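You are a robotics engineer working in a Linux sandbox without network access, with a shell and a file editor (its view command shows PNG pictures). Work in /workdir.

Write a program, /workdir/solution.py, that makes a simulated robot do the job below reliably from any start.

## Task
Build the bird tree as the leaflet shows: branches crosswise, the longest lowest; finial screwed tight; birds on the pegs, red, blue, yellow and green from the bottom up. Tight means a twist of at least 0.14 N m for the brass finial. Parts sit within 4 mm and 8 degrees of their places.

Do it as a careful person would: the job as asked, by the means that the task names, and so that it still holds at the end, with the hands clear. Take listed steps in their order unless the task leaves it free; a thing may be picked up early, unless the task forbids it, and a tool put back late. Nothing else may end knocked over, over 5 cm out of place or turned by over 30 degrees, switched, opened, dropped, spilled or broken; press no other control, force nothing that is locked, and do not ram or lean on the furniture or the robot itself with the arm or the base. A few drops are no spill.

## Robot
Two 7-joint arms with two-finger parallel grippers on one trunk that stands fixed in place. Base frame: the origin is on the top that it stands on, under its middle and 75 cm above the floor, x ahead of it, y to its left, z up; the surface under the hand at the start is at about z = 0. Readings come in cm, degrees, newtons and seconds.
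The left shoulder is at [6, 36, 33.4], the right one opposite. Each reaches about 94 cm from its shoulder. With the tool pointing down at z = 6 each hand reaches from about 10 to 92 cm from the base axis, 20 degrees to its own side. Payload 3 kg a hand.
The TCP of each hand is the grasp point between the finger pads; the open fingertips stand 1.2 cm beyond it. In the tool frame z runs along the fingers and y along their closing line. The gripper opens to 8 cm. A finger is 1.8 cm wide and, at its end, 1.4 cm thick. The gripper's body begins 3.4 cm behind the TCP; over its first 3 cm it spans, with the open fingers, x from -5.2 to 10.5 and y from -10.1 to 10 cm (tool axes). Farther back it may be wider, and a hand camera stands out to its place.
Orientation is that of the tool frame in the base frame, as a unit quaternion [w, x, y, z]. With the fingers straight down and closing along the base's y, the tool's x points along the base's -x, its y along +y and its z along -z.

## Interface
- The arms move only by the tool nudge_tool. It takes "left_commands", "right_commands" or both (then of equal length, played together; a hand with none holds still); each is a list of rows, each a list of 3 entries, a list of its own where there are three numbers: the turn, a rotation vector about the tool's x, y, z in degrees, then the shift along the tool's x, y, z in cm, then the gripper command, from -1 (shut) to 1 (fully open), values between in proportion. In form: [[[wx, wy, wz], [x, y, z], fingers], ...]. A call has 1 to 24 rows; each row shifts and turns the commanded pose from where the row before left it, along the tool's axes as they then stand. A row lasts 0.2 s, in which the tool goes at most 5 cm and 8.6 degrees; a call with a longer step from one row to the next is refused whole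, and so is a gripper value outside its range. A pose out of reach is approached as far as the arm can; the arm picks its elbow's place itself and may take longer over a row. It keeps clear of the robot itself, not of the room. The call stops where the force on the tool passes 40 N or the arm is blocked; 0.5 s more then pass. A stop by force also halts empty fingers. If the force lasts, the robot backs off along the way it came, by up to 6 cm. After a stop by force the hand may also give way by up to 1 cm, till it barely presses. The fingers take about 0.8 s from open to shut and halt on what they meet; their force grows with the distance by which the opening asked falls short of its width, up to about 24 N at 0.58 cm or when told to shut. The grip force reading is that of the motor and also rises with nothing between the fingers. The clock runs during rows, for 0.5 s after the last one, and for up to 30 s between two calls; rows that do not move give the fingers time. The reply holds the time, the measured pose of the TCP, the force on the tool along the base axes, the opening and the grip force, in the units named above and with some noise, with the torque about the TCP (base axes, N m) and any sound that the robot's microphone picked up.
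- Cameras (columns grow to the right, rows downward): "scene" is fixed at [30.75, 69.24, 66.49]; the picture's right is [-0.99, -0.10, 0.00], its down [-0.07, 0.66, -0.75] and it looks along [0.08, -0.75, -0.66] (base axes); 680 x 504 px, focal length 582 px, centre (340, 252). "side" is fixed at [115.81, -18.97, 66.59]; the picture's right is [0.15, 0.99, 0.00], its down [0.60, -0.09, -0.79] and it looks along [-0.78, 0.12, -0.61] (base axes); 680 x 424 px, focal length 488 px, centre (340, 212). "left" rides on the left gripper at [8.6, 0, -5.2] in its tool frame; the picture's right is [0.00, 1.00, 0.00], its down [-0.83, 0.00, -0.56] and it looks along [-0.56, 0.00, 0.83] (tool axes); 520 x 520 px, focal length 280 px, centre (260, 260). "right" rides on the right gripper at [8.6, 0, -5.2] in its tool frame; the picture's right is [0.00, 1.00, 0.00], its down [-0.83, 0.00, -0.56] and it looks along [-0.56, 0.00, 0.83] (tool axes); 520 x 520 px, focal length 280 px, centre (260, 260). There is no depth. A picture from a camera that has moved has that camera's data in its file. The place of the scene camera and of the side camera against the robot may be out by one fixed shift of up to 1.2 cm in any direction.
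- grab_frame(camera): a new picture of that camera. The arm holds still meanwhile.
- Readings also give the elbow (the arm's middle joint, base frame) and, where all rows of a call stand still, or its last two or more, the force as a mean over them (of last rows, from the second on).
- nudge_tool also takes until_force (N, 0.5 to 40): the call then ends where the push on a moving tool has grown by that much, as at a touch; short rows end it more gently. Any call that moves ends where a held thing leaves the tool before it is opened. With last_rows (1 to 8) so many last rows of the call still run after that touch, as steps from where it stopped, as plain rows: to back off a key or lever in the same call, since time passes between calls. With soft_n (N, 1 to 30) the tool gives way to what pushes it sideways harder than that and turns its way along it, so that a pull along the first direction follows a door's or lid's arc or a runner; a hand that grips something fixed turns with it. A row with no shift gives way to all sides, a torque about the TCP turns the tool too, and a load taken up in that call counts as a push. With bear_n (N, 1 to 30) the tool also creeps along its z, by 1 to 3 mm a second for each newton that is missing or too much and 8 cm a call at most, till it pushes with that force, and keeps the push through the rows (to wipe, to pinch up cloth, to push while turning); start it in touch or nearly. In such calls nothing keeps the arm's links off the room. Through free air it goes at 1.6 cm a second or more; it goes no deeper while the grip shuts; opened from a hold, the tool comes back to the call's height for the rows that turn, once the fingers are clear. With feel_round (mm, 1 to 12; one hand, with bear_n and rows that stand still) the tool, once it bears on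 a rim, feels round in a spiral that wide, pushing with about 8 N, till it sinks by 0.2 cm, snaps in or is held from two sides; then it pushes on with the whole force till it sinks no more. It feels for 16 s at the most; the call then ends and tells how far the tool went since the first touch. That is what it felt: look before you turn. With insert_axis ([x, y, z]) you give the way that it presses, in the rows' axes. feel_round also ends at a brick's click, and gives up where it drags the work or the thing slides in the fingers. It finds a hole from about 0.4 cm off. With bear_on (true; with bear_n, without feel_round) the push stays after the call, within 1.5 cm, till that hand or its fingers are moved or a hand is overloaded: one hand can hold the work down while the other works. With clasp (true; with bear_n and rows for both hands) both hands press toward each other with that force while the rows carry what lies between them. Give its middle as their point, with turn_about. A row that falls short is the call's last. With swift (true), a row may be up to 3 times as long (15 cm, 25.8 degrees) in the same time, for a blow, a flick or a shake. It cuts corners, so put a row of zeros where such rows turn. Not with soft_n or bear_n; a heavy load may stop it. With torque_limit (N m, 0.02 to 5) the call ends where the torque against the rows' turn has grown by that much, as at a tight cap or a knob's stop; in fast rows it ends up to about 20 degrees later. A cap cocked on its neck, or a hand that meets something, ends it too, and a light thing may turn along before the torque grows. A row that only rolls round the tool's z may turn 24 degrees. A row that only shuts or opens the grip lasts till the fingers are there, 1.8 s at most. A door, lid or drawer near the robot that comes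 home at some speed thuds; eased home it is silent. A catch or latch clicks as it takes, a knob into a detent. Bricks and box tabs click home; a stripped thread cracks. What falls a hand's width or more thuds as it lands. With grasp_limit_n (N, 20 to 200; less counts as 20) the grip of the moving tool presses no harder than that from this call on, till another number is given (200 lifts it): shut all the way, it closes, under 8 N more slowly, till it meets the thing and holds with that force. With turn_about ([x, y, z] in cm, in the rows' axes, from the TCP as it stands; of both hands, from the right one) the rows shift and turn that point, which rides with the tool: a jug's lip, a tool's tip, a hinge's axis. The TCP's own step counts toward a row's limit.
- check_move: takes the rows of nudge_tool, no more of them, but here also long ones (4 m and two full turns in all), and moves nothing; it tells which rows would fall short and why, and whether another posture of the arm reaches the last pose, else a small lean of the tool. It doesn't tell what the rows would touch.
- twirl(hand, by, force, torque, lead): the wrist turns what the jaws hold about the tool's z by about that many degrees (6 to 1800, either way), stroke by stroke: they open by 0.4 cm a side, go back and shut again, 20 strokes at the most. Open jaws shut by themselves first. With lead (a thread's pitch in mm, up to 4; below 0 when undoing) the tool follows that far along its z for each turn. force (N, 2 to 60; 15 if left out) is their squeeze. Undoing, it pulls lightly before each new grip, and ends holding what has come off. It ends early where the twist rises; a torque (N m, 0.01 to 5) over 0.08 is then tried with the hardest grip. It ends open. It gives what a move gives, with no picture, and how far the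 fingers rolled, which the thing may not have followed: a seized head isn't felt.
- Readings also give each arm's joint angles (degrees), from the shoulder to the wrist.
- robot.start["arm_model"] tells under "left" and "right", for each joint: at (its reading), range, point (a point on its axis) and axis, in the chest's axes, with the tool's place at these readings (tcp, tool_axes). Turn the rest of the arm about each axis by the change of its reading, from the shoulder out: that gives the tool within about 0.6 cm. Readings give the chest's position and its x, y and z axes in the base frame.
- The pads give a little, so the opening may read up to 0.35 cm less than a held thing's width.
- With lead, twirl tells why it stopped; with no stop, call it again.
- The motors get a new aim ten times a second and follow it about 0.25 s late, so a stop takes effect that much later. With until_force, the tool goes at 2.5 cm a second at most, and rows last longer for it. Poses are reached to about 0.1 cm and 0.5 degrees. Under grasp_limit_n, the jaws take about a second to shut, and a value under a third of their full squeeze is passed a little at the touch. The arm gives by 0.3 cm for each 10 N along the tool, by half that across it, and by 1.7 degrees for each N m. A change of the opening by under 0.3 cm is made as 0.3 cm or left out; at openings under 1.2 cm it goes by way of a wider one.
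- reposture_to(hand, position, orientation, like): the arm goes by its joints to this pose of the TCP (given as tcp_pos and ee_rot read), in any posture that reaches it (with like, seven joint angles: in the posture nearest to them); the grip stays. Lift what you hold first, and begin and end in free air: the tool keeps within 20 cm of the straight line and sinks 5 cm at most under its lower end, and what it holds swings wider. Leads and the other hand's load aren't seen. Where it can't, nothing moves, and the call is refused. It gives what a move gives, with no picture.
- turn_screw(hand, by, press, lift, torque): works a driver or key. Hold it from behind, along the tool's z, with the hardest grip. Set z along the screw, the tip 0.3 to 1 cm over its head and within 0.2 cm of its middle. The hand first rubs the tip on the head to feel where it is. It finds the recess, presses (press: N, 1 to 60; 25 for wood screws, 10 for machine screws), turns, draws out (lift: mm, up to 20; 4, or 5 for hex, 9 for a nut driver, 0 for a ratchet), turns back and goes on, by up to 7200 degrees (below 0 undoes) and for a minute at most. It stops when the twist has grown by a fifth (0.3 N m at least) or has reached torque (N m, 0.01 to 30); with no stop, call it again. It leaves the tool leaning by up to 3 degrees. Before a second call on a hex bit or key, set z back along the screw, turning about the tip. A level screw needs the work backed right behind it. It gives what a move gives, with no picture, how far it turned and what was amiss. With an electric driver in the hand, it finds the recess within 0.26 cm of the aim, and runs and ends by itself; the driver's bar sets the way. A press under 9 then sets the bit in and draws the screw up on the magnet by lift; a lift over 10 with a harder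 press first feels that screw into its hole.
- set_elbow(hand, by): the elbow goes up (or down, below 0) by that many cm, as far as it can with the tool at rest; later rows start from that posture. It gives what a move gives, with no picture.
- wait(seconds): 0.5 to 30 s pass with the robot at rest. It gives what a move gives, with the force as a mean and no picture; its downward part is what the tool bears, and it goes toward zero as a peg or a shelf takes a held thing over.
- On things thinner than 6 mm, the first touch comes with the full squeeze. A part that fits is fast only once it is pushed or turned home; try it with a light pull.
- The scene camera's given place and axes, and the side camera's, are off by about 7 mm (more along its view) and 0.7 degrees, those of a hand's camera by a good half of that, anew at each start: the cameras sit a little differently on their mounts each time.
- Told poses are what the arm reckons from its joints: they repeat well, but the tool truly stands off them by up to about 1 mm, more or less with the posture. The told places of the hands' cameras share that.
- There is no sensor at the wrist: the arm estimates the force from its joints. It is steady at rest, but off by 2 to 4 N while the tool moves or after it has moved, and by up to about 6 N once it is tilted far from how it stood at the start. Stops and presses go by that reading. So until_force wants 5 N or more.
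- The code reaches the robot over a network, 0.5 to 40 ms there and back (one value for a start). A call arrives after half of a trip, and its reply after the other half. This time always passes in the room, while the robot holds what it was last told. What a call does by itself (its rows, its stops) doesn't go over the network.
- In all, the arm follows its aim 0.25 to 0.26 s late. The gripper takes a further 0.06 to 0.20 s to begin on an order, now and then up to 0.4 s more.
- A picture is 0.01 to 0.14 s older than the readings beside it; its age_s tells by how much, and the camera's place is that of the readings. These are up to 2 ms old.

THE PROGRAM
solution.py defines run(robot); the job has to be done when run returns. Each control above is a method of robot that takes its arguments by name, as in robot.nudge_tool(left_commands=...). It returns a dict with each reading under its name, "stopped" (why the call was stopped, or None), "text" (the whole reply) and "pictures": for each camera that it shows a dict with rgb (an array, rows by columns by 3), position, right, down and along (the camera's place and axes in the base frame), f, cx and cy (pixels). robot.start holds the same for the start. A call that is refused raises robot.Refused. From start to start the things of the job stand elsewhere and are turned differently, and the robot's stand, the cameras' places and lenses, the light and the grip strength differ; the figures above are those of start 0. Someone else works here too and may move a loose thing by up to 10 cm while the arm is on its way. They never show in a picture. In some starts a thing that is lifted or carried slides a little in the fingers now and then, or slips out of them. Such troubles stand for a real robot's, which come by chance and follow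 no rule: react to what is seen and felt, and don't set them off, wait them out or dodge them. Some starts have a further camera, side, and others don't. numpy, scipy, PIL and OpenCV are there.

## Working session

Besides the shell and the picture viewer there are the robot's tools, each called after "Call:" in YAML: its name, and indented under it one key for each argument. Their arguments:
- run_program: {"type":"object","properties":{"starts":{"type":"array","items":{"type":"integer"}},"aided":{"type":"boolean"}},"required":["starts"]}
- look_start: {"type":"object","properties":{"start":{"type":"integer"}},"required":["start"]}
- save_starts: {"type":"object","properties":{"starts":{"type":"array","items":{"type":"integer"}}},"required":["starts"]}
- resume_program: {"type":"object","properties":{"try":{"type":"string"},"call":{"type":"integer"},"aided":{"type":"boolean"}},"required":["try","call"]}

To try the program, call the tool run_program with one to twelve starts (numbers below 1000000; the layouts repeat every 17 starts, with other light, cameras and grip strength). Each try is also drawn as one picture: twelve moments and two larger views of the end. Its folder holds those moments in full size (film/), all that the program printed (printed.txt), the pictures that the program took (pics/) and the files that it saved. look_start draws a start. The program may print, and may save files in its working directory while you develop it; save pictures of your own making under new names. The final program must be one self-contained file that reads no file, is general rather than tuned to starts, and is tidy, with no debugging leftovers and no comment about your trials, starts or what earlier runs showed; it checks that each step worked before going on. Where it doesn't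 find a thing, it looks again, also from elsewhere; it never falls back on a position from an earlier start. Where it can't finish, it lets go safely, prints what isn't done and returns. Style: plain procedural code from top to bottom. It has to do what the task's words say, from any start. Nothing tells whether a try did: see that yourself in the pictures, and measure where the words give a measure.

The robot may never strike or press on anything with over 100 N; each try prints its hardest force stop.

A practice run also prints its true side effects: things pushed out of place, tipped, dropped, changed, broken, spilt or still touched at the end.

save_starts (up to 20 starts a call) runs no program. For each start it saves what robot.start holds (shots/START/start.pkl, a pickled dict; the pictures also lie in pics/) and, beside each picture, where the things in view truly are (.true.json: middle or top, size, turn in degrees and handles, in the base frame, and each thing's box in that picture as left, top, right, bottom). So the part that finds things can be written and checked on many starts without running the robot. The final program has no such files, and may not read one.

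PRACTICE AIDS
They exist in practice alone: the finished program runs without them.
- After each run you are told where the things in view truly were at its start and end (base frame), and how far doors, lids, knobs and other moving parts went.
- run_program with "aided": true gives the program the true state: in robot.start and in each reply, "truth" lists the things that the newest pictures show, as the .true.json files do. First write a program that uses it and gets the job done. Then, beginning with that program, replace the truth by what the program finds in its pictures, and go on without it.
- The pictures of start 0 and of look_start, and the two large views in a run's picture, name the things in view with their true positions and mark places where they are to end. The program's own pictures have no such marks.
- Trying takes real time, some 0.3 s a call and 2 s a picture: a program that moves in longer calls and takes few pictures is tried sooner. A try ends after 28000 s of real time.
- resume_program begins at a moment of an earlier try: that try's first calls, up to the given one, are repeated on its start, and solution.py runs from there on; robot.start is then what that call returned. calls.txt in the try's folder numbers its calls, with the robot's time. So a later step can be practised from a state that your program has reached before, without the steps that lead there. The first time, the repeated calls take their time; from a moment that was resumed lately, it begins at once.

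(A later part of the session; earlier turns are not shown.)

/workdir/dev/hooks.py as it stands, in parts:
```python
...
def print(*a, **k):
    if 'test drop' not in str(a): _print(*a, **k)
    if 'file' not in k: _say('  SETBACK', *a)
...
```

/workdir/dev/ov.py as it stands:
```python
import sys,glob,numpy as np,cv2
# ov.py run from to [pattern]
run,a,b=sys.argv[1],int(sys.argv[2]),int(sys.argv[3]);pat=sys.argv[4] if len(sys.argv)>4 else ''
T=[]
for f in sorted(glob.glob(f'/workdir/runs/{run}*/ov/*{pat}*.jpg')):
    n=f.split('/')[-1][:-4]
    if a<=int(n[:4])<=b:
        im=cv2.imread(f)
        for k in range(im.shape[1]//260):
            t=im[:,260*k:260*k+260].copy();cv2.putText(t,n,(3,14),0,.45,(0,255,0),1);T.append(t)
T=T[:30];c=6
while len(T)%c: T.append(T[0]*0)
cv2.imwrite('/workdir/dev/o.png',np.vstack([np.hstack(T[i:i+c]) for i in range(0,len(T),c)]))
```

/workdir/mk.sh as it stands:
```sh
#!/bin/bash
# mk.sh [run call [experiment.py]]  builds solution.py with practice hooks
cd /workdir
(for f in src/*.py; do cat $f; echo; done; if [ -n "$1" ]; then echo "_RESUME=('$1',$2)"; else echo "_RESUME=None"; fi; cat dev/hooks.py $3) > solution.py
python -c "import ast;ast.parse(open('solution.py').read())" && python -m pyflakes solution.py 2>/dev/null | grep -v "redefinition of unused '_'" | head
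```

```bash
cd /workdir; cat src/d_see.py src/e_fit.py
```

```text
# ---------------------------------------------------------------- pictures

# Hue from and to, saturation from and to, least brightness.
COLOURS = {"red": (-12, 11, 0.5, 1, 35), "blue": (200, 228, 0.36, 1, 25), "yellow": (35, 60, 0.5, 1, 35),
           "green": (95, 145, 0.26, 1, 20), "finial": (34, 60, 0.33, 1, 25), "spacer": (22, 40, 0.16, 0.52, 62),
           "stem": (23, 37, 0.36, 0.7, 62), "branch": (-35, 24, 0.1, 0.62, 25)}


def as_view(camera, picture):
    """A picture with its camera's told pose; that of a hand's camera is corrected by job.lens."""
    told = shift(*picture["position"])
    left, _, right = np.linalg.svd(np.stack([picture["right"], picture["down"], picture["along"]], 1))
    told[:3, :3] = left @ right
    rgb = cv2.GaussianBlur(np.asarray(picture["rgb"], np.float32), (0, 0), 0.7)
    view = SimpleNamespace(camera=camera, told=told, focal=picture["f"], rgb=rgb, kinds={},
                           centre=np.array([picture["cx"], picture["cy"]]) - 0.5, free=np.ones(rgb.shape[:2], bool))
    if camera in HANDS:
        view.tool = told @ inv(CAMERA_MOUNT)
        view.tool[:3, 3] = job.now[camera + "_tcp_pos"]
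        view.told, view.opening = view.tool @ CAMERA_MOUNT, job.now[camera + "_width"]
        mask_gripper(view)
    return view


def look(camera):
    return as_view(camera, call("grab_frame", camera=camera)["pictures"][camera])


def eye_of(view):
    return view.told @ job.lens.get(view.camera, np.eye(4))


def project(view, points, eye=None):
    local = apply(inv(eye_of(view) if eye is None else eye), points)
    return local[..., :2] / np.maximum(local[..., 2:], 0.5) * view.focal + view.centre


def pick_pixels(image, pixels, outside=0):
    """The image's values at the nearest pixels."""
    column, row = np.moveaxis(np.rint(pixels).astype(int), -1, 0)
    inside = (column >= 0) & (column < image.shape[1]) & (row >= 0) & (row < image.shape[0])
    values = image[np.where(inside, row, 0), np.where(inside, column, 0)]
    values[~inside] = outside
    return values


def paint_hull(mask, pixels):
    hull = cv2.convexHull(np.rint(np.clip(pixels, -3000, 3000) * 8).astype(np.int32))
    cv2.fillConvexPoly(mask, hull, 1, shift=3)


def mask_gripper(view):
    """Leaves out the pixels of a hand's picture that its own fingers and body cover."""
    mask = np.zeros(view.rgb.shape[:2], np.uint8)
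    for box in finger_boxes(view.opening + 0.1) + [block((-2, -10, -5), (2, 10, -3.5))]:
        paint_hull(mask, project(view, apply(view.tool, skin(box, 30))))
    view.free = cv2.dilate(mask, np.ones((7, 7), np.uint8)) == 0


def floor_grid(xs, ys, z):
    return np.stack(np.broadcast_arrays(xs[:, None], ys[None, :], z), -1).astype(float)


def board_colour(view):
    """Where a picture has the board's greyish teal, judged against the picture's own whites."""
    rgb = cv2.GaussianBlur(view.rgb, (0, 0), 1.5) + 4
    light = rgb.mean(2)
    whites = rgb[(light > np.percentile(light, 75)) & (rgb.max(2) < 252)]
    red, green, blue = np.moveaxis(np.log(rgb / np.median(whites / whites[:, 1:2], 0)), -1, 0)
    return (red - green < -0.05) & (red - green > -0.3) & (np.abs(blue - green - 0.03) < 0.12)


def locate_board(views):
    """The rough pose of the board's middle on the table, x away from the robot, and how well it matches."""
    xs, ys = np.arange(-10.0, 110), np.arange(-90.0, 90)
    grid = floor_grid(xs, ys, BOARD_TOP)
    teal = np.any([pick_pixels(board_colour(view) & view.free, project(view, grid)) for view in views], 0)
    offsets = floor_grid(np.arange(-50.0, 51), np.arange(-50.0, 51), 0)
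    best = (-np.inf, None)
    for heading in np.arange(-90, 90, 1.5):
        x, y, _ = np.moveaxis(np.abs(apply(turn("z", -heading), offsets)), -1, 0)
        face = (x < BOARD_HALF[0] - 0.85) & (y < BOARD_HALF[1] - 0.85) & (np.maximum(x, y) > BASE_HALF + 1)
        weights = np.where(face, 1.0, -1.0 * ((x < BOARD_HALF[0] + 4) & (y < BOARD_HALF[1] + 4))) / face.sum()
        match = cv2.filter2D(teal.astype(np.float32), -1, weights.astype(np.float32), borderType=cv2.BORDER_CONSTANT)
        i, j = np.unravel_index(match.argmax(), match.shape)
        if match[i, j] > best[0]:
            away = np.cos(np.radians(heading - heading_of((xs[i], ys[j])))) > 0
            best = (match[i, j], shift(xs[i], ys[j]) @ turn("z", heading if away else heading + 180))
    return best[1], best[0]


def balance_colours(hand, views):
    """Notes the colour cast of a hand's camera, as it shows on the board."""
    grid = apply(job.site, floor_grid(np.arange(-12.0, 12), np.arange(-42.0, 42), BOARD_TOP))
    colours = np.vstack([pick_pixels(view.rgb, project(view, grid))[pick_pixels(view.free, project(view, grid))]
                         for view in views]) + 1
    job.cast[hand] = (np.median(colours / colours[:, 1:2], 0) / (0.89, 1, 1.02)).astype(np.float32)


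def kind_mask(view, kind):
    """Where a picture has the colour of a kind of part."""
    if not view.kinds:
        hue, strength, light = np.moveaxis(cv2.cvtColor(view.rgb / job.cast[view.camera], cv2.COLOR_RGB2HSV), -1, 0)
        hue = (hue + 60) % 360 - 60
        view.kinds = {name: (hue > first) & (hue < last) & (strength > weakest) & (strength < strongest) & (light > dark)
                      for name, (first, last, weakest, strongest, dark) in COLOURS.items()}
        holes = ndimage.label(~view.kinds["spacer"])[0]
        view.kinds["spacer"] |= np.bincount(holes.ravel())[holes] < 2500
    return view.kinds[kind]


# ---------------------------------------------------------------- fitting a shape to pictures

CHROMA = (2.0 * np.eye(3) - 0.45).astype(np.float32)


def box_planes(box):
    frame, half, rounding = box
    normals = np.vstack([frame[:3, :3].T, -frame[:3, :3].T])
    return np.column_stack([normals, -normals @ frame[:3, 3] - np.tile(half + 0.8 * rounding, 2)])


def crossing(points, eye, planes):
    """Whether the sight lines through some points meet a convex piece, and whether in front of them."""
    depth = points @ planes[:, :3].T + planes[:, 3]
    rate = (eye - points) @ planes[:, :3].T
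    along = -depth / np.where(np.abs(rate) < 1e-9, 1e-9, rate)
    enter, leave = np.where(rate < 0, along, -np.inf).max(1), np.where(rate >= 0, along, np.inf).min(1)
    meets = (enter < leave) & (enter < 1)
    return meets, meets & (leave > 0.002)


def through_bore(shape, eye):
    """Which edge points an eye, in the shape's frame, sees through the other end of its bore."""
    point = shape.point
    along = (2 * (shape.middle[2] - point[:, 2]) / (eye[2] - point[:, 2] + 1e-9))[:, None]
    return norm((point + along * (eye - point))[:, :2], axis=1) < shape.bore - 0.08


def visible_edges(shape, view, seen, covers):
    """The shape's edge points that show when it has the pose seen in the camera's frame.

    Gives them with their outward directions in the picture, the pixels of edge that each
    stands for, and whether each lies on the outline.
    """
    eye = inv(seen)[:3, 3]
    front, other_front = ((facing * (eye - shape.point)).sum(1) > 0 for facing in (shape.facing, shape.other_facing))
    far_rim = (shape.piece < 0) & ~front & through_bore(shape, eye)
    index = np.flatnonzero((front != other_front) | (shape.crease & front) | far_rim)
    point, outline = shape.point[index], (front != other_front)[index]
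    pixel = project(view, point, inv(seen))
    run = project(view, point + 0.1 * shape.run[index], inv(seen)) - pixel
    normal = run[:, ::-1] * (1, -1) / (norm(run, axis=1, keepdims=True) + 1e-9)
    outward = shape.facing[index] + shape.other_facing[index]
    normal *= np.where(((project(view, point + 0.01 * outward, inv(seen)) - pixel) * normal).sum(1) < 0, -1, 1)[:, None]
    shows = (apply(seen, point)[:, 2] > 2) & pick_pixels(view.free, pixel)
    for piece, planes in enumerate(shape.planes):
        meets, hides = crossing(point, eye, planes)
        shows &= ~hides | (shape.piece[index] == piece) | far_rim[index]
        outline &= ~meets | (shape.piece[index] == piece)
    for box in covers:
        shows &= ~crossing(apply(seen, point), np.zeros(3), box_planes(box))[1]
    weight = np.minimum(10 * norm(run, axis=1), 8) * shape.stress[index]
    return point[shows], normal[shows], weight[shows], outline[shows]


def edge_peaks(view, pixel, normal, outline, reach, kind):
    """Along each line, where the picture's four likeliest edges lie, and how likely each is."""
    offsets = np.arange(-reach - 3, reach + 3.1, 0.5)
    lines = (pixel[:, None] + offsets[:, None] * normal[:, None]).astype(np.float32)
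    colour = cv2.remap(view.rgb, lines, None, cv2.INTER_CUBIC, borderMode=cv2.BORDER_REPLICATE)
    slope = norm((colour[:, 2:] - colour[:, :-2]) @ CHROMA, axis=2) / (colour.mean((1, 2))[:, None] + 30)
    before, peak, after = slope[:, 4:-6], slope[:, 5:-5], slope[:, 6:-4]
    score = peak ** 2 / (peak ** 2 + 0.06 ** 2) * ((peak > before) & (peak >= after))
    place = offsets[6:-6] + 0.25 * (before - after) / np.minimum(before - 2 * peak + after, -1e-6)
    if kind is not None:
        own = cv2.remap(kind_mask(view, kind).astype(np.float32), lines, None, cv2.INTER_LINEAR)
        inside, outside = (own[:, :-12] + own[:, 2:-10]) / 2, (own[:, 12:] + own[:, 10:-2]) / 2
        score *= np.where(outline[:, None], (0.55 + 0.45 * inside) * (1 - 0.4 * outside), 1)
    best = np.argsort(-score, 1)[:, :4]
    return np.take_along_axis(place, best, 1), np.take_along_axis(score, best, 1)


def measure_edges(shape, placing, guess, views, kind, covers, reach):
    """For all edge points in all views: the edges found, their scores and weights, and how they move with the guess."""
    found = []
    for view in views:
        seen = placing(guess, view)
        point, normal, weight, outline = visible_edges(shape, view, seen, covers(view))
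        if len(point) > 3:
            pixel = project(view, point, inv(seen))
            nudged = np.array([placing(guess + step, view) for step in 0.01 * np.eye(len(guess))])
            motion = ((project(view, point, inv(nudged)) - pixel) * normal).sum(2).T / 0.01
            span = np.clip(reach * np.percentile(norm(motion, axis=1), 80), 3, 40).round()
            found.append((*edge_peaks(view, pixel, normal, outline, span, kind), weight, motion))
    return [np.concatenate(column) for column in zip(*found)]


def search_edges(place, score, weight, motion, scale):
    """The change of the guess that brings the most edge points onto edges, by ever narrower random trials."""
    random = np.random.default_rng(0)
    some = random.choice(len(weight), 250, p=weight / weight.sum())
    place, score, motion = (values[some].astype(np.float32) for values in (place, score, motion))
    mean, spread = np.zeros(motion.shape[1]), scale ** 2 * np.eye(motion.shape[1])
    for _ in range(6):
        trials = random.multivariate_normal(mean, spread, 400).astype(np.float32)
        trials[0] = mean
        offsets = trials @ motion.T
        width = np.maximum(0.35 * offsets.std(0), 0.9)[:, None]
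        match = (score / (1 + ((offsets[..., None] - place) / width) ** 2)).max(2).mean(1)
        best = trials[np.argsort(0.002 * (trials ** 2).sum(1) - match)[:30]]
        mean, spread = best.mean(0), 1.3 * np.cov(best.T) + 1e-6 * np.eye(len(mean))
    return mean


def fit_edges(shape, placing, count, views, kind=None, covers=lambda view: ()):
    """Finds count numbers, each about 0 +- 1, for which placing(numbers, view) lays the shape on the picture's edges.

    Gives them, the share of the edges that match, and how many pixels of edge there were to match.
    """
    guess, quality, amount = np.zeros(count), 0.0, 0.0
    for reach, searching in ((2.5, True), (0.8, True), (0.2, False)):
        found = measure_edges(shape, placing, guess, views, kind, covers, reach)
        if not found:
            return guess, 0.0, 0.0
        place, score, weight, motion = found
        change = search_edges(*found, reach / 2.5) if searching else np.zeros(count)
        for width in (2.0, 1.5, 1.0, 1.0, 0.8, 0.8):
            miss = place - (motion @ change)[:, None]
            match = score * np.exp(-0.5 * (miss / width) ** 2)
            miss, match = np.take_along_axis(miss, match.argmax(1)[:, None], 1)[:, 0], match.max(1)
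            weighted = motion.T * (weight * match / 4)
            change += np.linalg.solve(weighted @ motion + np.eye(count), weighted @ miss - guess - change)
        guess, quality, amount = guess + change, weight @ match / weight.sum(), weight.sum()
    return guess, quality, amount


def nudge(numbers):
    return shift(*numbers[:3]) @ spin(numbers[3:])


def calibrate(hand, views):
    """Finds the base, and with it how the hand's camera really sits on its mount; tells how well they match."""
    shape, quality = base_shape(), 0.0
    for site_spread, lens_spread in (((1.2, 1.2, 0.1, 0, 0, 1.5), (0, 0, 0, 0, 0, 0)),
                                     ((0.3, 0.3, 0.1, 0.2, 0.2, 0.5), (0.4, 0.4, 0.5, 0.5, 0.5, 0.5)),
                                     ((0.3, 0.3, 0.1, 0.2, 0.2, 0.5), (0.3, 0.3, 0.3, 0.4, 0.4, 0.4))):
        def placing(numbers, view):
            return inv(eye_of(view) @ nudge(numbers[6:] * lens_spread)) @ job.site @ nudge(numbers[:6] * site_spread)

        numbers, quality, _ = fit_edges(shape, placing, 12, views)
        job.lens[hand] = job.lens[hand] @ nudge(numbers[6:] * lens_spread)
        site = job.site @ nudge(numbers[:6] * site_spread)
        job.site = shift(*apply(site, np.array([[0, 0, BASE_TOP]]))[0, :2]) @ turn("z", heading_of(site[:, 0]))
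    for view in views:
        mask_gripper(view)
    return quality


def covers_for(part, pose):
    """The things that may hide a part at a pose, as a function that gives them in a view's camera frame."""
    others = [other for other in job.parts if other is not part]
    size = norm(part.shape.corners - part.shape.middle, axis=1).max()
    known = {}

    def covers(view):
        if id(view) not in known:
            boxes = furniture(job.site)[:2] * (part.kind is not None) + job.leaflet
            for other in others:
                if other.hand == view.camera:
                    boxes += part_boxes(other, view.tool @ other.in_hand)
                elif other.hand is None and other.pose is not None:
                    boxes += part_boxes(other, other.pose)
            sight, back = np.linspace(eye_of(view)[:3, 3], centre_of(part.shape, pose), 16), inv(eye_of(view))
            known[id(view)] = [(back @ box[0], box[1] - 0.06, box[2]) for box in boxes if gaps(sight, [box]).min() < size + 0.7]
        return known[id(view)]

    return covers


def centre_of(shape, pose):
    return apply(pose, shape.middle[None])[..., 0, :]


def swell(shape, amount):
    """Lets a shape seem a little larger or smaller than it is, so that blur is not taken for distance."""
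    scale = 1 + amount * (0.003 if shape.outline[0] else 0.02)
    return shift(*shape.middle) @ np.diag([scale, scale, scale, 1]) @ shift(*-shape.middle)


def fit_pose(shape, pose, views, spread, kind, covers):
    """Fits a shape that may be off a pose by a spread along its own x, y, z and in turns about them, about its middle."""
    def posed(numbers):
        return pose @ shift(*shape.middle) @ nudge(numbers[:6] * spread) @ shift(*-shape.middle)

    def placing(numbers, view):
        return inv(eye_of(view)) @ posed(numbers) @ swell(shape, numbers[6])

    numbers, quality, amount = fit_edges(shape, placing, 7, views, kind, covers)
    return posed(numbers), quality * min(1.0, amount / 120)


def edge_match(shape, pose, views, kind, covers):
    """The share of a shape's edges that lie near edges of the pictures, with no fitting."""
    matched, amount = 0.0, 1.0
    for view in views:
        seen = inv(eye_of(view)) @ pose
        point, normal, weight, outline = visible_edges(shape, view, seen, covers(view))
        if len(point):
            width = max(1.2, 0.12 * view.focal / norm(seen[:3, 3]))
            place, score = edge_peaks(view, project(view, point, inv(seen)), normal, outline, round(2 * width), kind)
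            matched += weight @ (score * np.exp(-0.5 * (place / width) ** 2)).max(1)
            amount += weight.sum()
    return matched / amount
```

```bash
cd /workdir; cat dev/hooks.py dev/x_drop.py dev/fake.py; cat dev/sect.sh dev/lg.sh
```

```text
# ======== practice hooks
import pickle as _pk, time as _tm, os as _os, traceback as _tb
np.set_printoptions(precision=2, suppress=True, linewidth=200)
_D = SimpleNamespace(n=0, k=0, truth={}, t0=_tm.time(), log=open('log.txt', 'w'), quiet=0)
_LIMIT = 4200
def _say(*a): print(f"[{_D.n} {job.now['time']:.0f}s]", *a, file=_D.log, flush=True)
class _Proxy:
    def __init__(s, r, start): s._r, s.start, s.Refused = r, start, r.Refused
    def __getattr__(s, name):
        def f(**kw):
            if _tm.time() - _D.t0 > _LIMIT: raise RuntimeError('practice time limit')
            try: r = getattr(s._r, name)(**kw); _D.n += 1
            except s.Refused as e:
                _say('   REFUSED', name, str(e)[:90], kw.get('hand'), np.round(kw.get('like', 0)), 'from', posture(kw['hand']).round() if 'hand' in kw else ''); raise
            if r.get('truth'): _D.truth = r['truth']
            heard = [l for l in r['text'].split('\n') if 'heard' in l or l.startswith(('stopped:', 'fingers rolled'))]
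            if name == 'twirl': _say('   twirl', kw['by'], r['text'][:60], '|', r.get('stopped'), tool_pose(kw['hand'])[2, 3].round(2), r[kw['hand'] + '_tcp_pos'], r[kw['hand'] + '_width'])
            if r.get('stopped') or heard: _say('   !', name, (r.get('stopped') or '')[:110], heard or '')
            return r
        return f
def _true(part, pose):
    T = _D.truth.get('things', []) if isinstance(_D.truth, dict) else _D.truth
    if not T or pose is None: return ''
    off = {'stem': (0, 0, 10), 'branch': (0, 0, .925), 'finial': (0, 0, 1.5), None: (0, 0, 2.6)}.get(part.kind, (-.39, 0, 1.86) if part.kind in BIRD_COLOURS else (0, 0, 1.6))
    c = apply(pose, np.array([off]))[0]; t = min(T, key=lambda t: norm(c - t['centre']))
    if norm(c - t['centre']) > 1.5: return ''
    return f"err{c - t['centre']} l{lean_of(pose):.1f}/{t['tilt']} h{heading_of(pose[:, 0]):.0f}/{t['yaw']}"
def _desc(T):
    T = inv(job.site) @ T
    return f"({T[0,3]:.1f} {T[1,3]:.1f} {T[2,3]:.1f} h{heading_of(np.cross(T[:3,1],[0,0,-1])):.0f} t{np.degrees(np.arctan2(-T[2,0],-T[2,2])):.0f} r{np.degrees(np.arcsin(T[2,1])):.0f})"
def _overlay(shape, seen, v, covers, size=260):
    c = apply(seen, shape.middle[None])[0]; half = min(norm(shape.corners - shape.middle, axis=1).max() * 1.3, 12)
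    x = project(v, c[None], np.eye(4))[0]; w = min(half / max(c[2], 1) * v.focal, 260); k = size / 2 / w
    if w == 260: x = v.centre
    A = np.array([[k, 0, size / 2 - k * x[0]], [0, k, size / 2 - k * x[1]]])
    im = cv2.warpAffine(v.rgb, A, (size, size), flags=cv2.INTER_CUBIC); im = (255 * (np.clip(im, 0, 255) / 255) ** .75).astype(np.uint8)
    p, n, wt, o = visible_edges(shape, v, seen, covers)
    for q, oo in zip(project(v, p, inv(seen)) @ A[:, :2].T + A[:, 2], o):
        cv2.circle(im, tuple(int(a) for a in np.rint(q * 8)), 4, (0, 255, 255) if oo else (255, 0, 255), -1, cv2.LINE_AA, 3)
    return im
def _state(): return {k: v for k, v in vars(job).items() if k not in ('robot', 'debug_fits', 'debug_plan', 'worked_out', 'now')}
def _pic(tag, part, poses, views):
    _os.makedirs('ov', exist_ok=True); _D.k += 1
    ims = [_overlay(part.shape, inv(eye_of(v)) @ P, v, covers_for(part, P)(v)) for P, v in zip(poses, views)]
    cv2.imwrite(f'ov/{_D.n:04d}_{tag}_{part.kind}.jpg', np.hstack(ims)[..., ::-1])
def _keep(tag, part, views, **more):
    "the inputs of a fit, to repeat it offline"
    _os.makedirs('fits', exist_ok=True)
    slim = [{k: (x.astype(np.uint8) if k == 'rgb' else x) for k, x in vars(v).items() if k != 'kinds'} for v in views]
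    for s, v in zip(slim, views): s['rgb'] = cv2.imencode('.png', np.clip(np.rint(v.rgb), 0, 255).astype(np.uint8))[1]
    parts = [{k: x for k, x in vars(p).items() if k != 'shape'} for p in job.parts]
    _pk.dump(dict(views=slim, parts=parts, index=[p is part for p in job.parts].index(True), site=job.site, lens=job.lens, cast=job.cast, leaflet=job.leaflet,
                  base=job.base.pose, truth=_D.truth, now={k: v for k, v in job.now.items() if k != 'pictures'}, **more), open(f'fits/{_D.n:04d}_{tag}.pkl', 'wb'))
def _wrap(name):
    def deco(g):
        f = globals()[name]; globals()[name] = lambda *a, **k: g(f, *a, **k)
    return deco
def _checkpoint(tag):
    _os.makedirs('ck', exist_ok=True)
    now = {k: v for k, v in job.now.items() if k != 'pictures'}
    grasps = {id(p.shape): vars(p.shape).pop('grasps', None) for p in job.parts[::-1] if hasattr(p.shape, 'grasps')}
    _pk.dump((_state(), now, {k: v for k, v in job.robot.start.items() if k != 'pictures'}), open(f'ck/{_D.n}.pkl', 'wb'))
    for p in job.parts:
        if grasps.get(id(p.shape)) is not None: p.shape.grasps = grasps[id(p.shape)]
    _say(tag)
@_wrap('install')
def _(f, part):
    _checkpoint(f'=== {part.name} ' + ('lost' if part.pose is None else f'{(inv(job.site) @ part.pose)[:3, 3]} lean {lean_of(part.pose):.0f}') + f' real {_tm.time() - _D.t0:.0f}')
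    return f(part)
@_wrap('choose_grasp')
def _(f, part, *a, **k):
    t = _tm.time(); h, g = f(part, *a, **k)
    if h is None: _say('  no grasp')
    else: _say(f'  grasp {h} w{g.width:.1f} g{g.cost:.1f} c{job.debug_plan[0]:.1f} {_desc(part.pose @ g.taken)} { {None: "", True: "stand", False: "lay"}[job.debug_plan[1]]} [{_tm.time() - t:.0f}s]')
    return h, g
_fits = []
@_wrap('settled')
def _(f, *a, **k):
    r = f(*a, **k); _fits.append(r[1]); return r
@_wrap('refit')
def _(f, part, views, *a):
    P = part.pose; _fits.clear(); _keep('refit', part, views); r = f(part, views, *a)
    _say(f'  refit {part.name} q{_fits[0]:.2f}/{max(_fits):.2f}', 'LOST' if part.pose is None else f'moved {(centre_of(part.shape, part.pose) - centre_of(part.shape, P))} rot {norm(rotation_between(P, part.pose)):.0f}', _true(part, part.pose))
    _pic('refit', part, [P if part.pose is None else part.pose] * len(views), views); return r
@_wrap('fit_in_hand')
def _(f, part, views):
    P = part.in_hand; _keep('hand', part, views); q = f(part, views)
    _say(f'  in hand q{q:.2f} w{job.now[part.hand + "_width"]} d{(centre_of(part.shape, part.in_hand) - centre_of(part.shape, P))} r{rotation_between(inv(part.in_hand), inv(P))}', _true(part, views[-1].tool @ part.in_hand))
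    _pic('hand', part, [v.tool @ part.in_hand for v in views], views); return q
@_wrap('fit_mate')
def _(f, part, views):
    m = mate_of(part); P = m.pose; _keep('mate', part, views); q = f(part, views); tip = np.array([[0, 0, 20. * (m.kind == 'stem') + 4 * (m.kind is None)]])
    _say(f'  mate q{q:.2f} d{(apply(m.pose, tip) - apply(P, tip))[0]} r{rotation_between(P, m.pose)}', _true(m, m.pose))
    _pic('mate', m, [m.pose] * len(views), views); return q
@_wrap('is_seated')
def _(f, part, views, *a):
    _keep('seat', part, views); g = globals(); fp = g['fit_pose']; got = []
    g['fit_pose'] = lambda *a, **k: (got.append(fp(*a, **k)), got[-1])[1]
    r = f(part, views, *a); g['fit_pose'] = fp; P, q = got[-1]; seat = mate_of(part).pose @ inv(mate_of(part).seat) @ part.seat
    _say(f'  seated {r} q{q:.2f} d{centre_of(part.shape, P) - centre_of(part.shape, seat)} r{rotation_between(seat, P)}', _true(part, P))
    _pic('seat', part, [P] * len(views), views); return r
@_wrap('feel_to')
def _(f, hand, goal, *a):
    r = f(hand, goal, *a); _say(f'  feel {_desc(goal)} short {r:.2f} off {(tool_pose(hand) - goal)[:3, 3]} F {job.now[hand + "_ft_force"]} w{job.now[hand + "_width"]}'); return r
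@_wrap('mount')
def _(f, part):
    _checkpoint('  mount'); return f(part)
@_wrap('choose_seat')
def _(f, part, *a, **k):
    s, d = f(part, *a, **k); _say('  seat', None if s is None else f'{_desc(s @ inv(part.in_hand))} drop {d:.1f}'); return s, d
_print = print
def print(*a, **k):
    if 'test drop' not in str(a): _print(*a, **k)
    if 'file' not in k: _say('  SETBACK', *a)
@_wrap('branch_sag')
def _(f, part, seat, view):
    _keep('sag', part, [view], seat=seat); r = f(part, seat, view); _say(f'  sag {r:.2f}'); return r
@_wrap('find_parts')
def _(f, views, least, *a, **k):
    lost = [p for p in job.parts if p.pose is None]; job.debug_fits = []; t = _tm.time(); f(views, least, *a, **k)
    if 0 < len(lost) < 8:
        _say('  find', [(p.name, 'no' if p.pose is None else f'q{p.quality:.2f} {(inv(job.site) @ p.pose)[:3, 3]} {_true(p, p.pose)}') for p in lost], sorted([round(float(x[1]), 2) for x in job.debug_fits])[::-1][:4], f'[{_tm.time() - t:.0f}s]')
        for p in lost:
            if p.pose is not None: vs = best_views(centre_of(p.shape, p.pose), views); _pic('find', p, [p.pose] * len(vs), vs)
@_wrap('look_over')
def _(f):
    _checkpoint('=== look over'); return f()
for _n in ('put_down', 'search', 'screw_tight'):
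    @_wrap(_n)
    def _(f, part, *a, _n=_n):
        _say(' ', _n); r = f(part, *a); _say(' ', _n, 'done', r, '' if part.hand is None else tool_pose(part.hand)[:3, 3]); return r
_run = run
def run(robot):
    try:
        if 'arm_model' in robot.start and robot.start['time'] == 0 or not _RESUME: _run(_Proxy(robot, robot.start))
        else:
            state, now, start = _pk.load(open('/workdir/runs/%s/ck/%d.pkl' % _RESUME, 'rb'))
            vars(job).update(state); job.now = now; job.robot = _Proxy(robot, start); _D.n = _RESUME[1]; job.worked_out = {}; job.failed = []; job.tried = None; job.base.seat = job.site
            for p in job.parts:
                if p.built and not hasattr(p, 'seat'): p.seat = p.pose
            g = globals(); g['wake_up'] = lambda r: None; g['prepare'] = lambda: None
            g['experiment']() if 'experiment' in g else _run(None)
    except Exception: _say(_tb.format_exc()); raise
    finally: _say('END real', round(_tm.time() - _D.t0), 'cpu', round(_tm.process_time()), 'MB', __import__('resource').getrusage(0).ru_maxrss // 1024, [p.name for p in job.parts if not p.built])
def _one_thread():
    import ctypes
    cv2.setNumThreads(1)
        for f in ('scipy_openblas_set_num_threads64_', 'scipy_openblas_set_num_threads', 'openblas_set_num_threads'):
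            if hasattr(ctypes.CDLL(lib), f): getattr(ctypes.CDLL(lib), f)(1)
try: _one_thread()
except Exception: pass

# ======== practice: let go of carried parts now and then, to exercise the recovery
_rng = np.random.default_rng(int.from_bytes(_os.urandom(4), 'little')); _dropped = set(); _LIMIT = 4500
@_wrap('travel')
def _(f, hand, goal, end):
    part = next((p for p in job.parts if p.hand == hand), None)
    if part is not None and part.name not in _dropped:
        _dropped.add(part.name)
        way = find_way(hand, posture(hand), end)
        if way is not None and _rng.random() < (0.45 if part.kind in BIRD_COLOURS else 0.75):
            job.moving = hand; qs = np.vstack([np.linspace(a, b, 30) for a, b in zip([posture(hand), *way], way)]); T = arm_axes(hand, qs)[2]
            gone = np.cumsum(np.r_[0, norm(np.diff(T[:, :3, 3], axis=0), axis=1)]); k = np.searchsorted(gone, _rng.uniform(0, 16)); k = min(k, len(qs) - 1)
            for stop in way[:k // 30]: reposture(hand, arm_axes(hand, stop[None])[2][0], stop)
            reposture(hand, T[k], qs[k])
            _say('  DROP', part.name, (inv(job.site) @ T[k] @ part.in_hand)[:3, 3], 'lean', lean_of(T[k] @ part.in_hand).round())
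            set_opening(hand, part.width + 0.9); call('wait', seconds=1); set_opening(hand, 0)
            raise Setback('test drop')
    return f(hand, goal, end)
import pickle,sys,importlib.util,subprocess,numpy as np
class Refused(Exception): pass
class Fake:
    Refused=Refused
    def __init__(s,i): s.start=pickle.load(open(f'/workdir/shots/{i}/start.pkl','rb'))
def load(*names):
    import glob,types
    fs=sorted(glob.glob('/workdir/src/*.py')) if not names else [glob.glob(f'/workdir/src/{n}*.py')[0] for n in names]
    m=types.ModuleType('sol')
    for f in fs: exec(compile(open(f).read(),f,'exec'),m.__dict__)
    return m
import glob,types
def data(i,m):
    "loads survey data of start i into module m's job; returns dict of view lists"
    f=sorted(glob.glob(f'/workdir/runs/*_start{i}/data.pkl'))[-1]
    D=pickle.load(open(f,'rb'));r=Fake(i%17);m.wake_up(r);m.job.site=D.pop('site')
    for k in D: D[k]=[types.SimpleNamespace(**{**v,'rgb':v['rgb'].astype(np.float32),'kinds':{}}) for v in D[k]]
    for vs in D.values():
        for v in vs:
            if v.camera in m.HANDS:
                t=v.told@np.linalg.inv(m.CAMERA_MOUNT);t[:3,3]=v.tool[:3,3];v.tool=t;v.told=t@m.CAMERA_MOUNT;v.opening=8.0
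    return D
import cv2
from PIL import Image
def logviews(m,run):
    out=[]
    for tag,cam,r in pickle.load(open(f'/workdir/runs/{run}/log.pkl','rb')):
        p=r['pictures'][cam];R=np.stack([p['right'],p['down'],p['along']],1)@m.CAMERA_MOUNT[:3,:3].T
        m.job.now[cam+'_tcp_pos']=p['position']-R@m.CAMERA_MOUNT[:3,3]-{'left':np.array([.08,-.055,0]),'right':np.array([-.07,-.06,.03])}.get(cam,0)
        v=m.as_view(cam,r['pictures'][cam]);v.tag=tag;out.append(v)
    return out
def overlay(m,shape,seen,v,size=300,half=None,covers=(),centre=None):
    c=m.apply(seen,(shape.corners.mean(0) if centre is None else np.array(centre))[None])[0]
    if half is None: half=np.linalg.norm(shape.corners-shape.corners.mean(0),axis=1).max()*1.25
    x=m.project(v,c[None],np.eye(4))[0];w=half/max(c[2],1)*v.focal;k=size/2/w
    A=np.array([[k,0,size/2-k*x[0]],[0,k,size/2-k*x[1]]])
    im=cv2.warpAffine(v.rgb,A,(size,size),flags=cv2.INTER_CUBIC);im=(255*(np.clip(im,0,255)/255)**.75).astype(np.uint8)
    p,n,wt,o=m.visible_edges(shape,v,seen,covers)
    for q,oo in zip(m.project(v,p,np.linalg.inv(seen))@A[:,:2].T+A[:,2],o):
        cv2.circle(im,tuple(int(a) for a in np.rint(q*8)),5,(0,255,255) if oo else (255,0,255),-1,cv2.LINE_AA,3)
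    return im
def show(ims,cols,f='/workdir/dev/o.png'):
    ims=list(ims)
    while len(ims)%cols: ims.append(ims[0]*0)
    Image.fromarray(np.vstack([np.hstack(ims[i:i+cols]) for i in range(0,len(ims),cols)])).save(f)
import json
def truth(i):
    T={}
    for f in glob.glob(f'/workdir/shots/{i%17}/pics/*.true.json'):
        for t in json.load(open(f))['things']: T[(t['name'],tuple(t['centre']))]=t
    return list(T.values())
STARTS=[1,13,0,4,7,10,11,12]
def surveyed(i,m):
    "sets m.job up as after get_bearings; returns the views"
    fs=sorted(glob.glob(f'/workdir/runs/*_start{i}/data2.pkl'))
    if fs:
        D=pickle.load(open(fs[-1],'rb'));m.wake_up(Fake(i%17))
        for k in ('site','lens','cast','leaflet'): setattr(m.job,k,D[k])
        return [types.SimpleNamespace(**{**v,'rgb':v['rgb'].astype(np.float32),'kinds':{}}) for v in D['views']]
    D=data(i,m)
    for h in m.HANDS: m.calibrate(h,D['base_'+h]);m.calibrate(h,[v for v in D['base_'+h]+D['table']+D['over'] if v.camera==h]);m.balance_colours(h,D['base_'+h])
    m.locate_leaflet(D['table']+D['over'][1:3])
    return D['table']+D['base_left']+D['base_right']
def restore(m,run,n):
    "job as at a checkpoint"
    state,now,start=pickle.load(open(glob.glob(f'/workdir/runs/{run}*/ck/{n}.pkl')[0],'rb'))
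    vars(m.job).clear();vars(m.job).update(state);m.job.now=now;m.job.robot=types.SimpleNamespace(start=start,Refused=Refused);m.job.worked_out={}
    for p,k in zip(m.job.parts,m.kit()): p.shape=k.shape;p.swelling=getattr(p,'swelling',None);p.misses=getattr(p,'misses',0)
    m.job.base.shape=m.base_shape()
    return next(p for p in m.job.parts if not p.built)
def refit_case(m,run,name,kit=[]):
    "job as at a kept fit; gives the part, the views and the record"
    D=pickle.load(open(glob.glob(f'/workdir/runs/{run}*/fits/{name}*.pkl')[0],'rb'));J=m.job
    for k in ('site','lens','cast','leaflet','now'): setattr(J,k,D[k])
    if not kit: kit+=m.kit()
    J.parts=[types.SimpleNamespace(shape=k.shape,**p) for k,p in zip(kit,D['parts'])]
    J.base=types.SimpleNamespace(kind=None,shape=m.base_shape(),pose=D['base'],seat=J.site)
    V=[types.SimpleNamespace(**{**v,'rgb':(v['rgb'] if v['rgb'].ndim==3 else cv2.imdecode(v['rgb'],1)).astype(np.float32),'kinds':{}}) for v in D['views']]
    return J.parts[D['index']],V,D
def call_views(m,run,a,b):
    "the hand pictures of calls a..b of a run as views (job must be restored)"
    d=glob.glob(f'/workdir/runs/{run}*')[0]
    calls=[int(l.split()[0]) for l in open(d+'/calls.txt') if 'grab_frame' in l]
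    pics=sorted([f for f in glob.glob(d+'/pics/*.png') if not f.split('/')[-1].startswith('000')],key=lambda f:int(f.split('/')[-1].split('_')[0]))
    out=[]
    for c,f in zip(calls,pics):
        cam=f.split('_')[-1][:-4]
        if a<=c<=b and cam in m.HANDS:
            p=json.load(open(f[:-4]+'.json'));p['rgb']=np.array(Image.open(f).convert('RGB'))
            R=np.stack([p['right'],p['down'],p['along']],1)@m.CAMERA_MOUNT[:3,:3].T
            m.job.now[cam+'_tcp_pos']=p['position']-R@m.CAMERA_MOUNT[:3,3]-{'left':np.array([.08,-.055,0]),'right':np.array([-.07,-.06,.03])}[cam]*0
            v=m.as_view(cam,p);v.call=c;out.append(v)
    return out
sect () 
{ 
    awk -v n="$2" '/=== /{f=index($0,n)} f' ../runs/$1/log.txt | grep -v "changed by as much\| sag \|mount$" | sed -E 's/ +/ /g; s/\[ /[/g; s/ [0-9]+s\]/]/; s/([ [-])0\./\1./g' | cut -c1-${3:-130}
}
#!/bin/bash
# lg.sh run_start from to  : log lines between calls, without the touch stops
awk -F'[[ ]' -v a=$2 -v b=$3 '$2>=a && $2<=b' /workdir/runs/$1*/log.txt | grep -v "changed by as much" | sed -E 's/ +/ /g; s/\[ /[/g; s/ [0-9]+s\]/]/; s/([ [-])0\./\1./g' | cut -c1-${4:-170}
```

```bash
cd /workdir/dev; ../mk.sh; . ./sect.sh; sect 019_start40 "=== stem" 170 | head -30; ls ../runs/019_start40/ck ../runs/019_start40/film; cat d9.py d11.py
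```

```text
[59] === stem [-10.82 -37.06 2.37] lean 90 real 159
[59] grasp right w1.2 g1.1 c3.9 (-10.7 -27.1 2.9 h90 t-0 r-8) [3s]
[64] refit stem q0.82/0.82 moved [. .05 .04] rot 0 err[-.01 -.06 -.03] l89.9/90 h176/-79.0
[64] grasp right w1.2 g1.1 c3.7 (-10.7 -27.0 3.0 h90 t-0 r-8) [2s]
[66] feel (-10.7 -27.0 3.0 h90 t-0 r-8) short .00 off [-.05 -. .02] F [1.0, .7, 2.2] w2.96
[69] in hand q0.59 w1.14 d[.04 -.03 -.09] r[-. 1.03 -.02] err[.02 . .03] l89.1/90 h174/180.0
[69] seat (-.0 .4 11.8 h-90 t-89 r-0) drop .0
[70] ! reposture_to stopped (right hand): the held thing left the tool; the commanded pose is now the measured one 
[70] SETBACK stem: stopped (right hand): the held thing left the tool; the commanded pose is now the measured one
[71] search
[79] find [('stem', 'q0.82 [-16.31 -37.03 .59] err[-.07 -.08 -. ] l89.9/90 h175/-91.0')] [.82, .82, .58, .56] [9s]
[79] search done None 
[79] no grasp
[79] SETBACK stem: there is no room to take it
[79] search
[87] find [('stem', 'q0.79 [-16.34 -37.05 .62] err[-.1 -.1 .01] l90.1/90 h-177/-91.0')] [.79, .77, .52, .52] [5s]
[87] search done None 
[87] no grasp
[87] SETBACK stem: there is no room to take it
[87] search
[95] find [('stem', 'q0.76 [-16.34 -37.02 .62] err[-.08 -.06 . ] l90.1/90 h-175/-91.0')] [.76, .76, .52, .52] [4s]
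[95] search done None 
[95] no grasp
[95] SETBACK stem: there is no room to take it
[95] search
[103] find [('stem', 'q0.75 [-16.32 -37.05 .59] err[-.08 -.09 .01] l89.9/90 h177/-91.0')] [.75, .75, .52, .51] [7s]
[103] search done None 
[103] no grasp
[103] SETBACK stem: there is no room to take it
[103] search
../runs/019_start40/ck:
59.pkl
69.pkl

../runs/019_start40/film:
00_0s.png
01_18s.png
02_38s.png
03_55s.png
04_98s.png
05_117s.png
06_149s.png
07_185s.png
08_221s.png
09_259s.png
10_310s.png
11_357s.png
from fake import *
import time
np.set_printoptions(precision=2,suppress=True,linewidth=170)
m=load();p=restore(m,'015_start31',427);m.lose(p,p.pose[:3,3]);m.job.now['right_width']=8
V=call_views(m,'015_start31',429,438);print(len(V))
for lift in (0,1.1):
    t=time.time();m.job.debug_fits=[];m.find_parts(m.job.parts,V,.55,lift)
    print(lift,time.time()-t,[(None if f[0] is None else f[0][:3,3].round(1),round(f[1],2)) for f in m.job.debug_fits])
show([overlay(m,p.shape,np.linalg.inv(m.eye_of(v))@p.pose,v,400) for v in V],2)
from fake import *
np.set_printoptions(precision=1,suppress=True,linewidth=200)
m=load();J=m.job
for run,n in [a.split(':') for a in sys.argv[1:]]:
    part=restore(m,run,int(n));J.failed=[];J.worked_out={}
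    for p in J.parts:
        if p.hand: part=p
    def fake_call(c,**k):
        h=k.get('hand')
        if c=='nudge_tool':
            key=[x for x in k if x.endswith('commands')][0];J.now[key.split('_')[0]+'_width']=4*(k[key][-1][2]+1)
        if c=='reposture_to':
            J.now[h+'_joint angles']=k['like'];J.now[h+'_tcp_pos']=k['position'];J.now[h+'_ee_rot']=k['orientation']
        if c=='grab_frame': raise KeyError
        return {'stopped':None}
    fw=m.__dict__.setdefault('_fw',m.find_way)
    def find_way(hand,a,b):
        import time;t=time.time();w=fw(hand,a,b);print(run,n,hand,a.round(),'->',b.round(),'way',None if w is None else len(w),round(time.time()-t,1),'s')
        if w is None:
            cloud,boxes=m.carried_cloud(hand),m.obstacles(hand)
            for nm,q in (('start',a),('end',b)):
                d=np.array(m.detours(hand,q));T=m.arm_axes(hand,d)[2]
                print(' ',nm,(np.linalg.inv(J.site)@T[0])[:3,3],'n',len(d),'gap',m.least_gap(T,cloud,boxes),'arm',m.arm_gap(hand,d))
                print('    free out',''.join(str(int(m.leg_is_free(hand,q,x,cloud,boxes))) for x in d[1:]),'to rest',''.join(str(int(m.leg_is_free(hand,x,J.rest[hand],cloud,boxes))) for x in d))
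        return w
    m.find_way=find_way;m.call=fake_call
    try: (m.mount if part.hand else m.pick_up)(part)
    except KeyError: print('ok')
    except m.Setback as e: print(e)
print(np.array(J.robot.start['arm_model']['left']['range']).T,J.rest)
```

```bash
cd /workdir/dev; python -c "
from PIL import Image
import glob
ims=[]
for r in ('40','36','39'):
    f=sorted(glob.glob(f'../runs/019_start{r}/film/*'))[-1];im=Image.open(f);print(im.size);ims.append(im.convert('RGB'))
W=sum(i.width for i in ims);o=Image.new('RGB',(W,ims[0].height));x=0
for i in ims:o.paste(i,(x,0));x+=i.width
o.save('o.png')
"; ls ../runs/019_start40/ov | head -20; ls ../runs/019_start40/
```

```text
(640, 400)
(640, 400)
(640, 400)
0064_refit_stem.jpg
0069_hand_stem.jpg
0079_find_stem.jpg
0087_find_stem.jpg
0095_find_stem.jpg
0103_find_stem.jpg
0111_find_stem.jpg
0119_find_stem.jpg
0127_find_stem.jpg
0135_find_stem.jpg
0143_find_stem.jpg
0151_find_stem.jpg
0159_find_stem.jpg
0167_find_stem.jpg
0175_find_stem.jpg
0183_find_stem.jpg
0191_find_stem.jpg
0199_find_stem.jpg
0207_find_stem.jpg
0215_find_stem.jpg
calls.txt
ck
film
film.png
fits
log.txt
ov
pics
printed.txt
solution.py
```

View /workdir/dev/o.png

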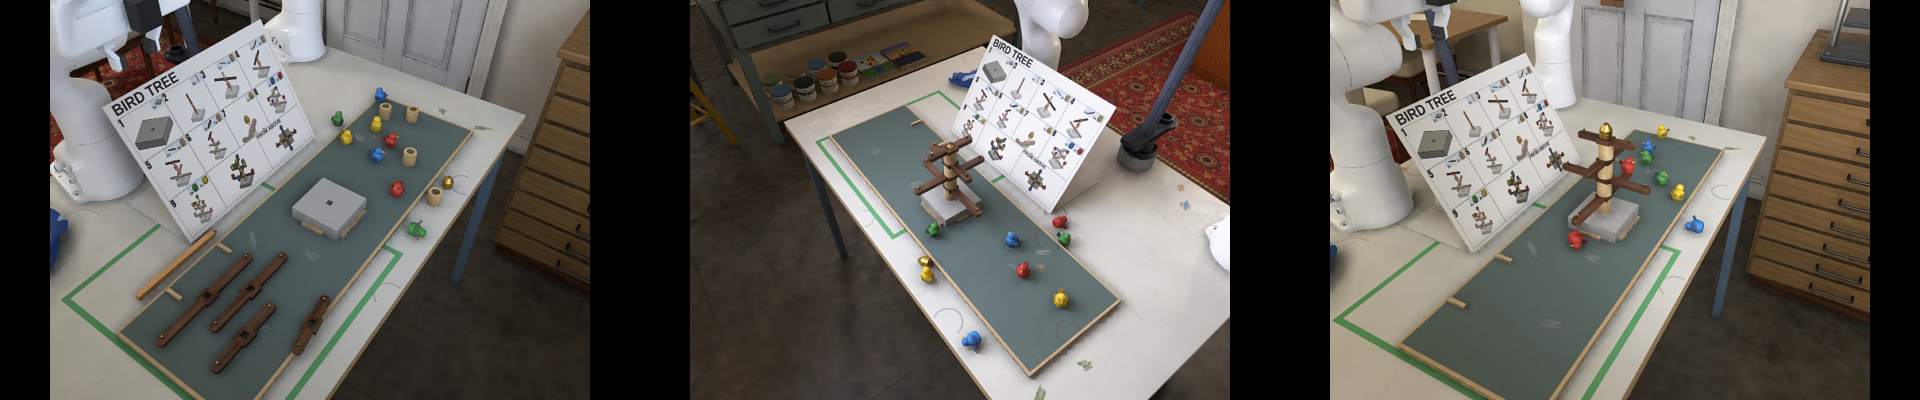

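```bash
cd /workdir/dev; for r in 36 39; do ls ../runs/019_start$r/ck | sort -n | tail -3 | tr '\n' ' '; grep "find \[" ../runs/019_start$r/log.txt | tail -2 | cut -c1-260; done; ls ../runs/019_start36/fits | tail -3;  ls ../runs/019_start39/fits | tail -3; . ./sect.sh; sect 019_start39 "second red" 150 | head -40
```

```text
470.pkl 489.pkl 500.pkl [666 901s]   find [('finial', 'q0.76 [14.53 11.63  1.35] ')] [0.76, 0.76, 0.66, 0.52] [3s]
[674 911s]   find [('finial', 'q0.77 [14.55 11.66  1.32] ')] [0.77, 0.77, 0.66, 0.62] [3s]
628.pkl 644.pkl 656.pkl [936 1526s]   find [('second red bird', 'q0.72 [-2.17 -8.65  3.19] err[ 0.07 -0.15  0.27] l106.3/107 h-127/-179.0')] [0.72, 0.55] [2s]
[949 1543s]   find [('second red bird', 'q0.71 [-2.17 -8.64  3.19] err[ 0.07 -0.15  0.27] l106.4/107 h-127/-179.0')] [0.71, 0.71] [2s]
0489_seat.pkl
0495_refit.pkl
0500_hand.pkl
0687_mate.pkl
0687_seat.pkl
0793_refit.pkl
[644] === second red bird [-15.58 26.71 . ] lean 0 real 1879
[644] grasp right w3.5 g1.4 c4.8 (-15.2 26.3 2.2 h-167 t-38 r7) [1s]
[650] refit second red bird q0.82/0.82 moved [.05 .02 . ] rot 0 err[.05 .02 -.04] l0.0/0 h103/-167.0
[650] grasp right w3.5 g1.4 c3.7 (-15.2 26.4 2.2 h-167 t-38 r7) [1s]
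[653] feel (-15.2 26.4 2.2 h-167 t-38 r7) short .00 off [-.02 .03 -.02] F [.6, 1.2, 3.9] w4.68
[656] in hand q0.76 w3.33 d[-.01 .02 -.03] r[.15 -.07 .55] err[.11 .06 .04] l0.6/0 h103/-167.0
[656] seat (-.6 -10.3 11.1 h91 t-34 r7) drop .0
[662] in hand q0.72 w3.33 d[-. . .] r[.18 .14 .01] err[.02 -.04 .02] l3.0/3 h0/90.0
[662] mate q0.77 d[.01 .01 -.17] r[-.46 .9 -.27] err[.1 .04 -.1 ] l4.1/4 h89/89.0
[662] seat (-.7 -10.2 11.0 h91 t-33 r8) drop .0
[666] feel (-.7 -10.2 11.1 h91 t-33 r8) short .00 off [-. -.05 .04] F [3.0, -1.8, 2.6] w3.33
[667] in hand q0.70 w3.33 d[-.01 -.01 . ] r[.23 -.15 .23] err[.04 -.04 .07] l4.1/4 h-0/90.0
[670] feel (-.8 -10.2 11.1 h91 t-33 r8) short .00 off [. .05 -.02] F [3.2, -1.7, 3.5] w3.33
[671] in hand q0.68 w3.33 d[-.01 -.01 .01] r[.18 -.03 .31] err[.08 -.09 -. ] l4.0/4 h-0/90.0
[677] mate q0.70 d[-. -. .05] r[.44 -2.8 -.19] err[.11 -.01 -.04] l1.3/2 h88/89.0
[677] seated False q0.11 d[-.09 .03 .11] r[-.55 -.71 1.5 ] 
[679] mate q0.71 d[-. -.01 -.01] r[-.33 .3 .15] err[.1 -.02 -.06] l1.6/2 h89/89.0
[679] seated False q0.16 d[-.25 .09 -.15] r[-.67 -.34 -4.64] 
[681] mate q0.75 d[-.01 .04 -. ] r[.16 -.53 .26] err[.09 .01 -.06] l1.1/2 h89/89.0
[681] seated False q0.18 d[-.24 -.02 -.26] r[.4 -1.32 4.87] 
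[684] mate q0.74 d[-.02 -.04 .05] r[.1 .5 -.19] err[.07 -.01 -.01] l1.6/2 h89/89.0
[684] seated False q0.13 d[-.08 -.04 -.07] r[.48 .1 1.28] 
[687] mate q0.67 d[-.02 -.17 -.07] r[-.2 -.99 -.27] err[.04 -.2 -.08] l0.6/2 h88/89.0
[687] seated False q0.21 d[-.35 .18 -.06] r[-.67 -.51 .26] 
[687] SETBACK second red bird: it is not seen in its place
[687] search
[701] find [('second red bird', 'q0.65 [-2.18 -8.65 3.16] err[.08 -.14 .27] l106.1/107 h-127/-179.0')] [.65, .65, .29] [4s]
[701] search done None 
[701] no grasp
[701] SETBACK second red bird: there is no room to take it
[701] search
[716] find [('second red bird', 'q0.72 [-2.18 -8.66 3.18] err[.07 -.16 .27] l106.2/107 h-127/-179.0')] [.72, .72] [2s]
[716] search done None 
[716] no grasp
[716] SETBACK second red bird: there is no room to take it
[716] search
[728] find [('second red bird', 'q0.71 [-2.18 -8.63 3.19] err[.06 -.14 .27] l106.3/107 h-127/-179.0')] [.71, .71, .38] [4s]
[728] search done None 
[728] no grasp
[728] SETBACK second red bird: there is no room to take it
```

```bash
cd /workdir/dev; ./lg.sh 019_start39 662 677 200; grep -h " sag " ../runs/01[569]*/log.txt | awk '{print $NF}' | sort -n | tr '\n' ' '; python ov.py 019_start39 662 677
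```

```text
[662] in hand q0.72 w3.33 d[-. . .] r[.18 .14 .01] err[.02 -.04 .02] l3.0/3 h0/90.0
[662] mate q0.77 d[.01 .01 -.17] r[-.46 .9 -.27] err[.1 .04 -.1 ] l4.1/4 h89/89.0
[662] seat (-.7 -10.2 11.0 h91 t-33 r8) drop .0
[666] feel (-.7 -10.2 11.1 h91 t-33 r8) short .00 off [-. -.05 .04] F [3.0, -1.8, 2.6] w3.33
[667] in hand q0.70 w3.33 d[-.01 -.01 . ] r[.23 -.15 .23] err[.04 -.04 .07] l4.1/4 h-0/90.0
[667] sag .55
[670] feel (-.8 -10.2 11.1 h91 t-33 r8) short .00 off [. .05 -.02] F [3.2, -1.7, 3.5] w3.33
[671] in hand q0.68 w3.33 d[-.01 -.01 .01] r[.18 -.03 .31] err[.08 -.09 -. ] l4.0/4 h-0/90.0
[671] sag -.04
[677] mate q0.70 d[-. -. .05] r[.44 -2.8 -.19] err[.11 -.01 -.04] l1.3/2 h88/89.0
[677] seated False q0.11 d[-.09 .03 .11] r[-.55 -.71 1.5 ] 
-0.54 -0.40 -0.28 -0.22 -0.21 -0.19 -0.19 -0.17 -0.16 -0.16 -0.15 -0.13 -0.12 -0.11 -0.10 -0.10 -0.09 -0.08 -0.07 -0.05 -0.05 -0.05 -0.04 -0.04 -0.04 -0.04 -0.04 -0.03 -0.03 -0.03 -0.02 -0.02 -0.02 -0.02 -0.01 -0.01 -0.01 -0.01 -0.01 -0.00 -0.00 0.00 0.00 0.00 0.00 0.00 0.00 0.00 0.00 0.00 0.01 0.01 0.01 0.01 0.02 0.02 0.03 0.03 0.04 0.04 0.04 0.04 0.04 0.04 0.05 0.05 0.05 0.05 0.05 0.06 0.06 0.07 0.07 0.08 0.08 0.09 0.09 0.10 0.10 0.10 0.10 0.10 0.10 0.10 0.11 0.11 0.11 0.12 0.12 0.12 0.13 0.13 0.13 0.13 0.14 0.15 0.15 0.16 0.17 0.18 0.19 0.19 0.20 0.20 0.20 0.21 0.21 0.21 0.21 0.22 0.23 0.23 0.24 0.24 0.25 0.25 0.26 0.26 0.27 0.27 0.27 0.28 0.28 0.29 0.29 0.30 0.30 0.32 0.33 0.34 0.37 0.37 0.37 0.37 0.39 0.42 0.42 0.43 0.50 0.52 0.55 0.57 0.59 
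```

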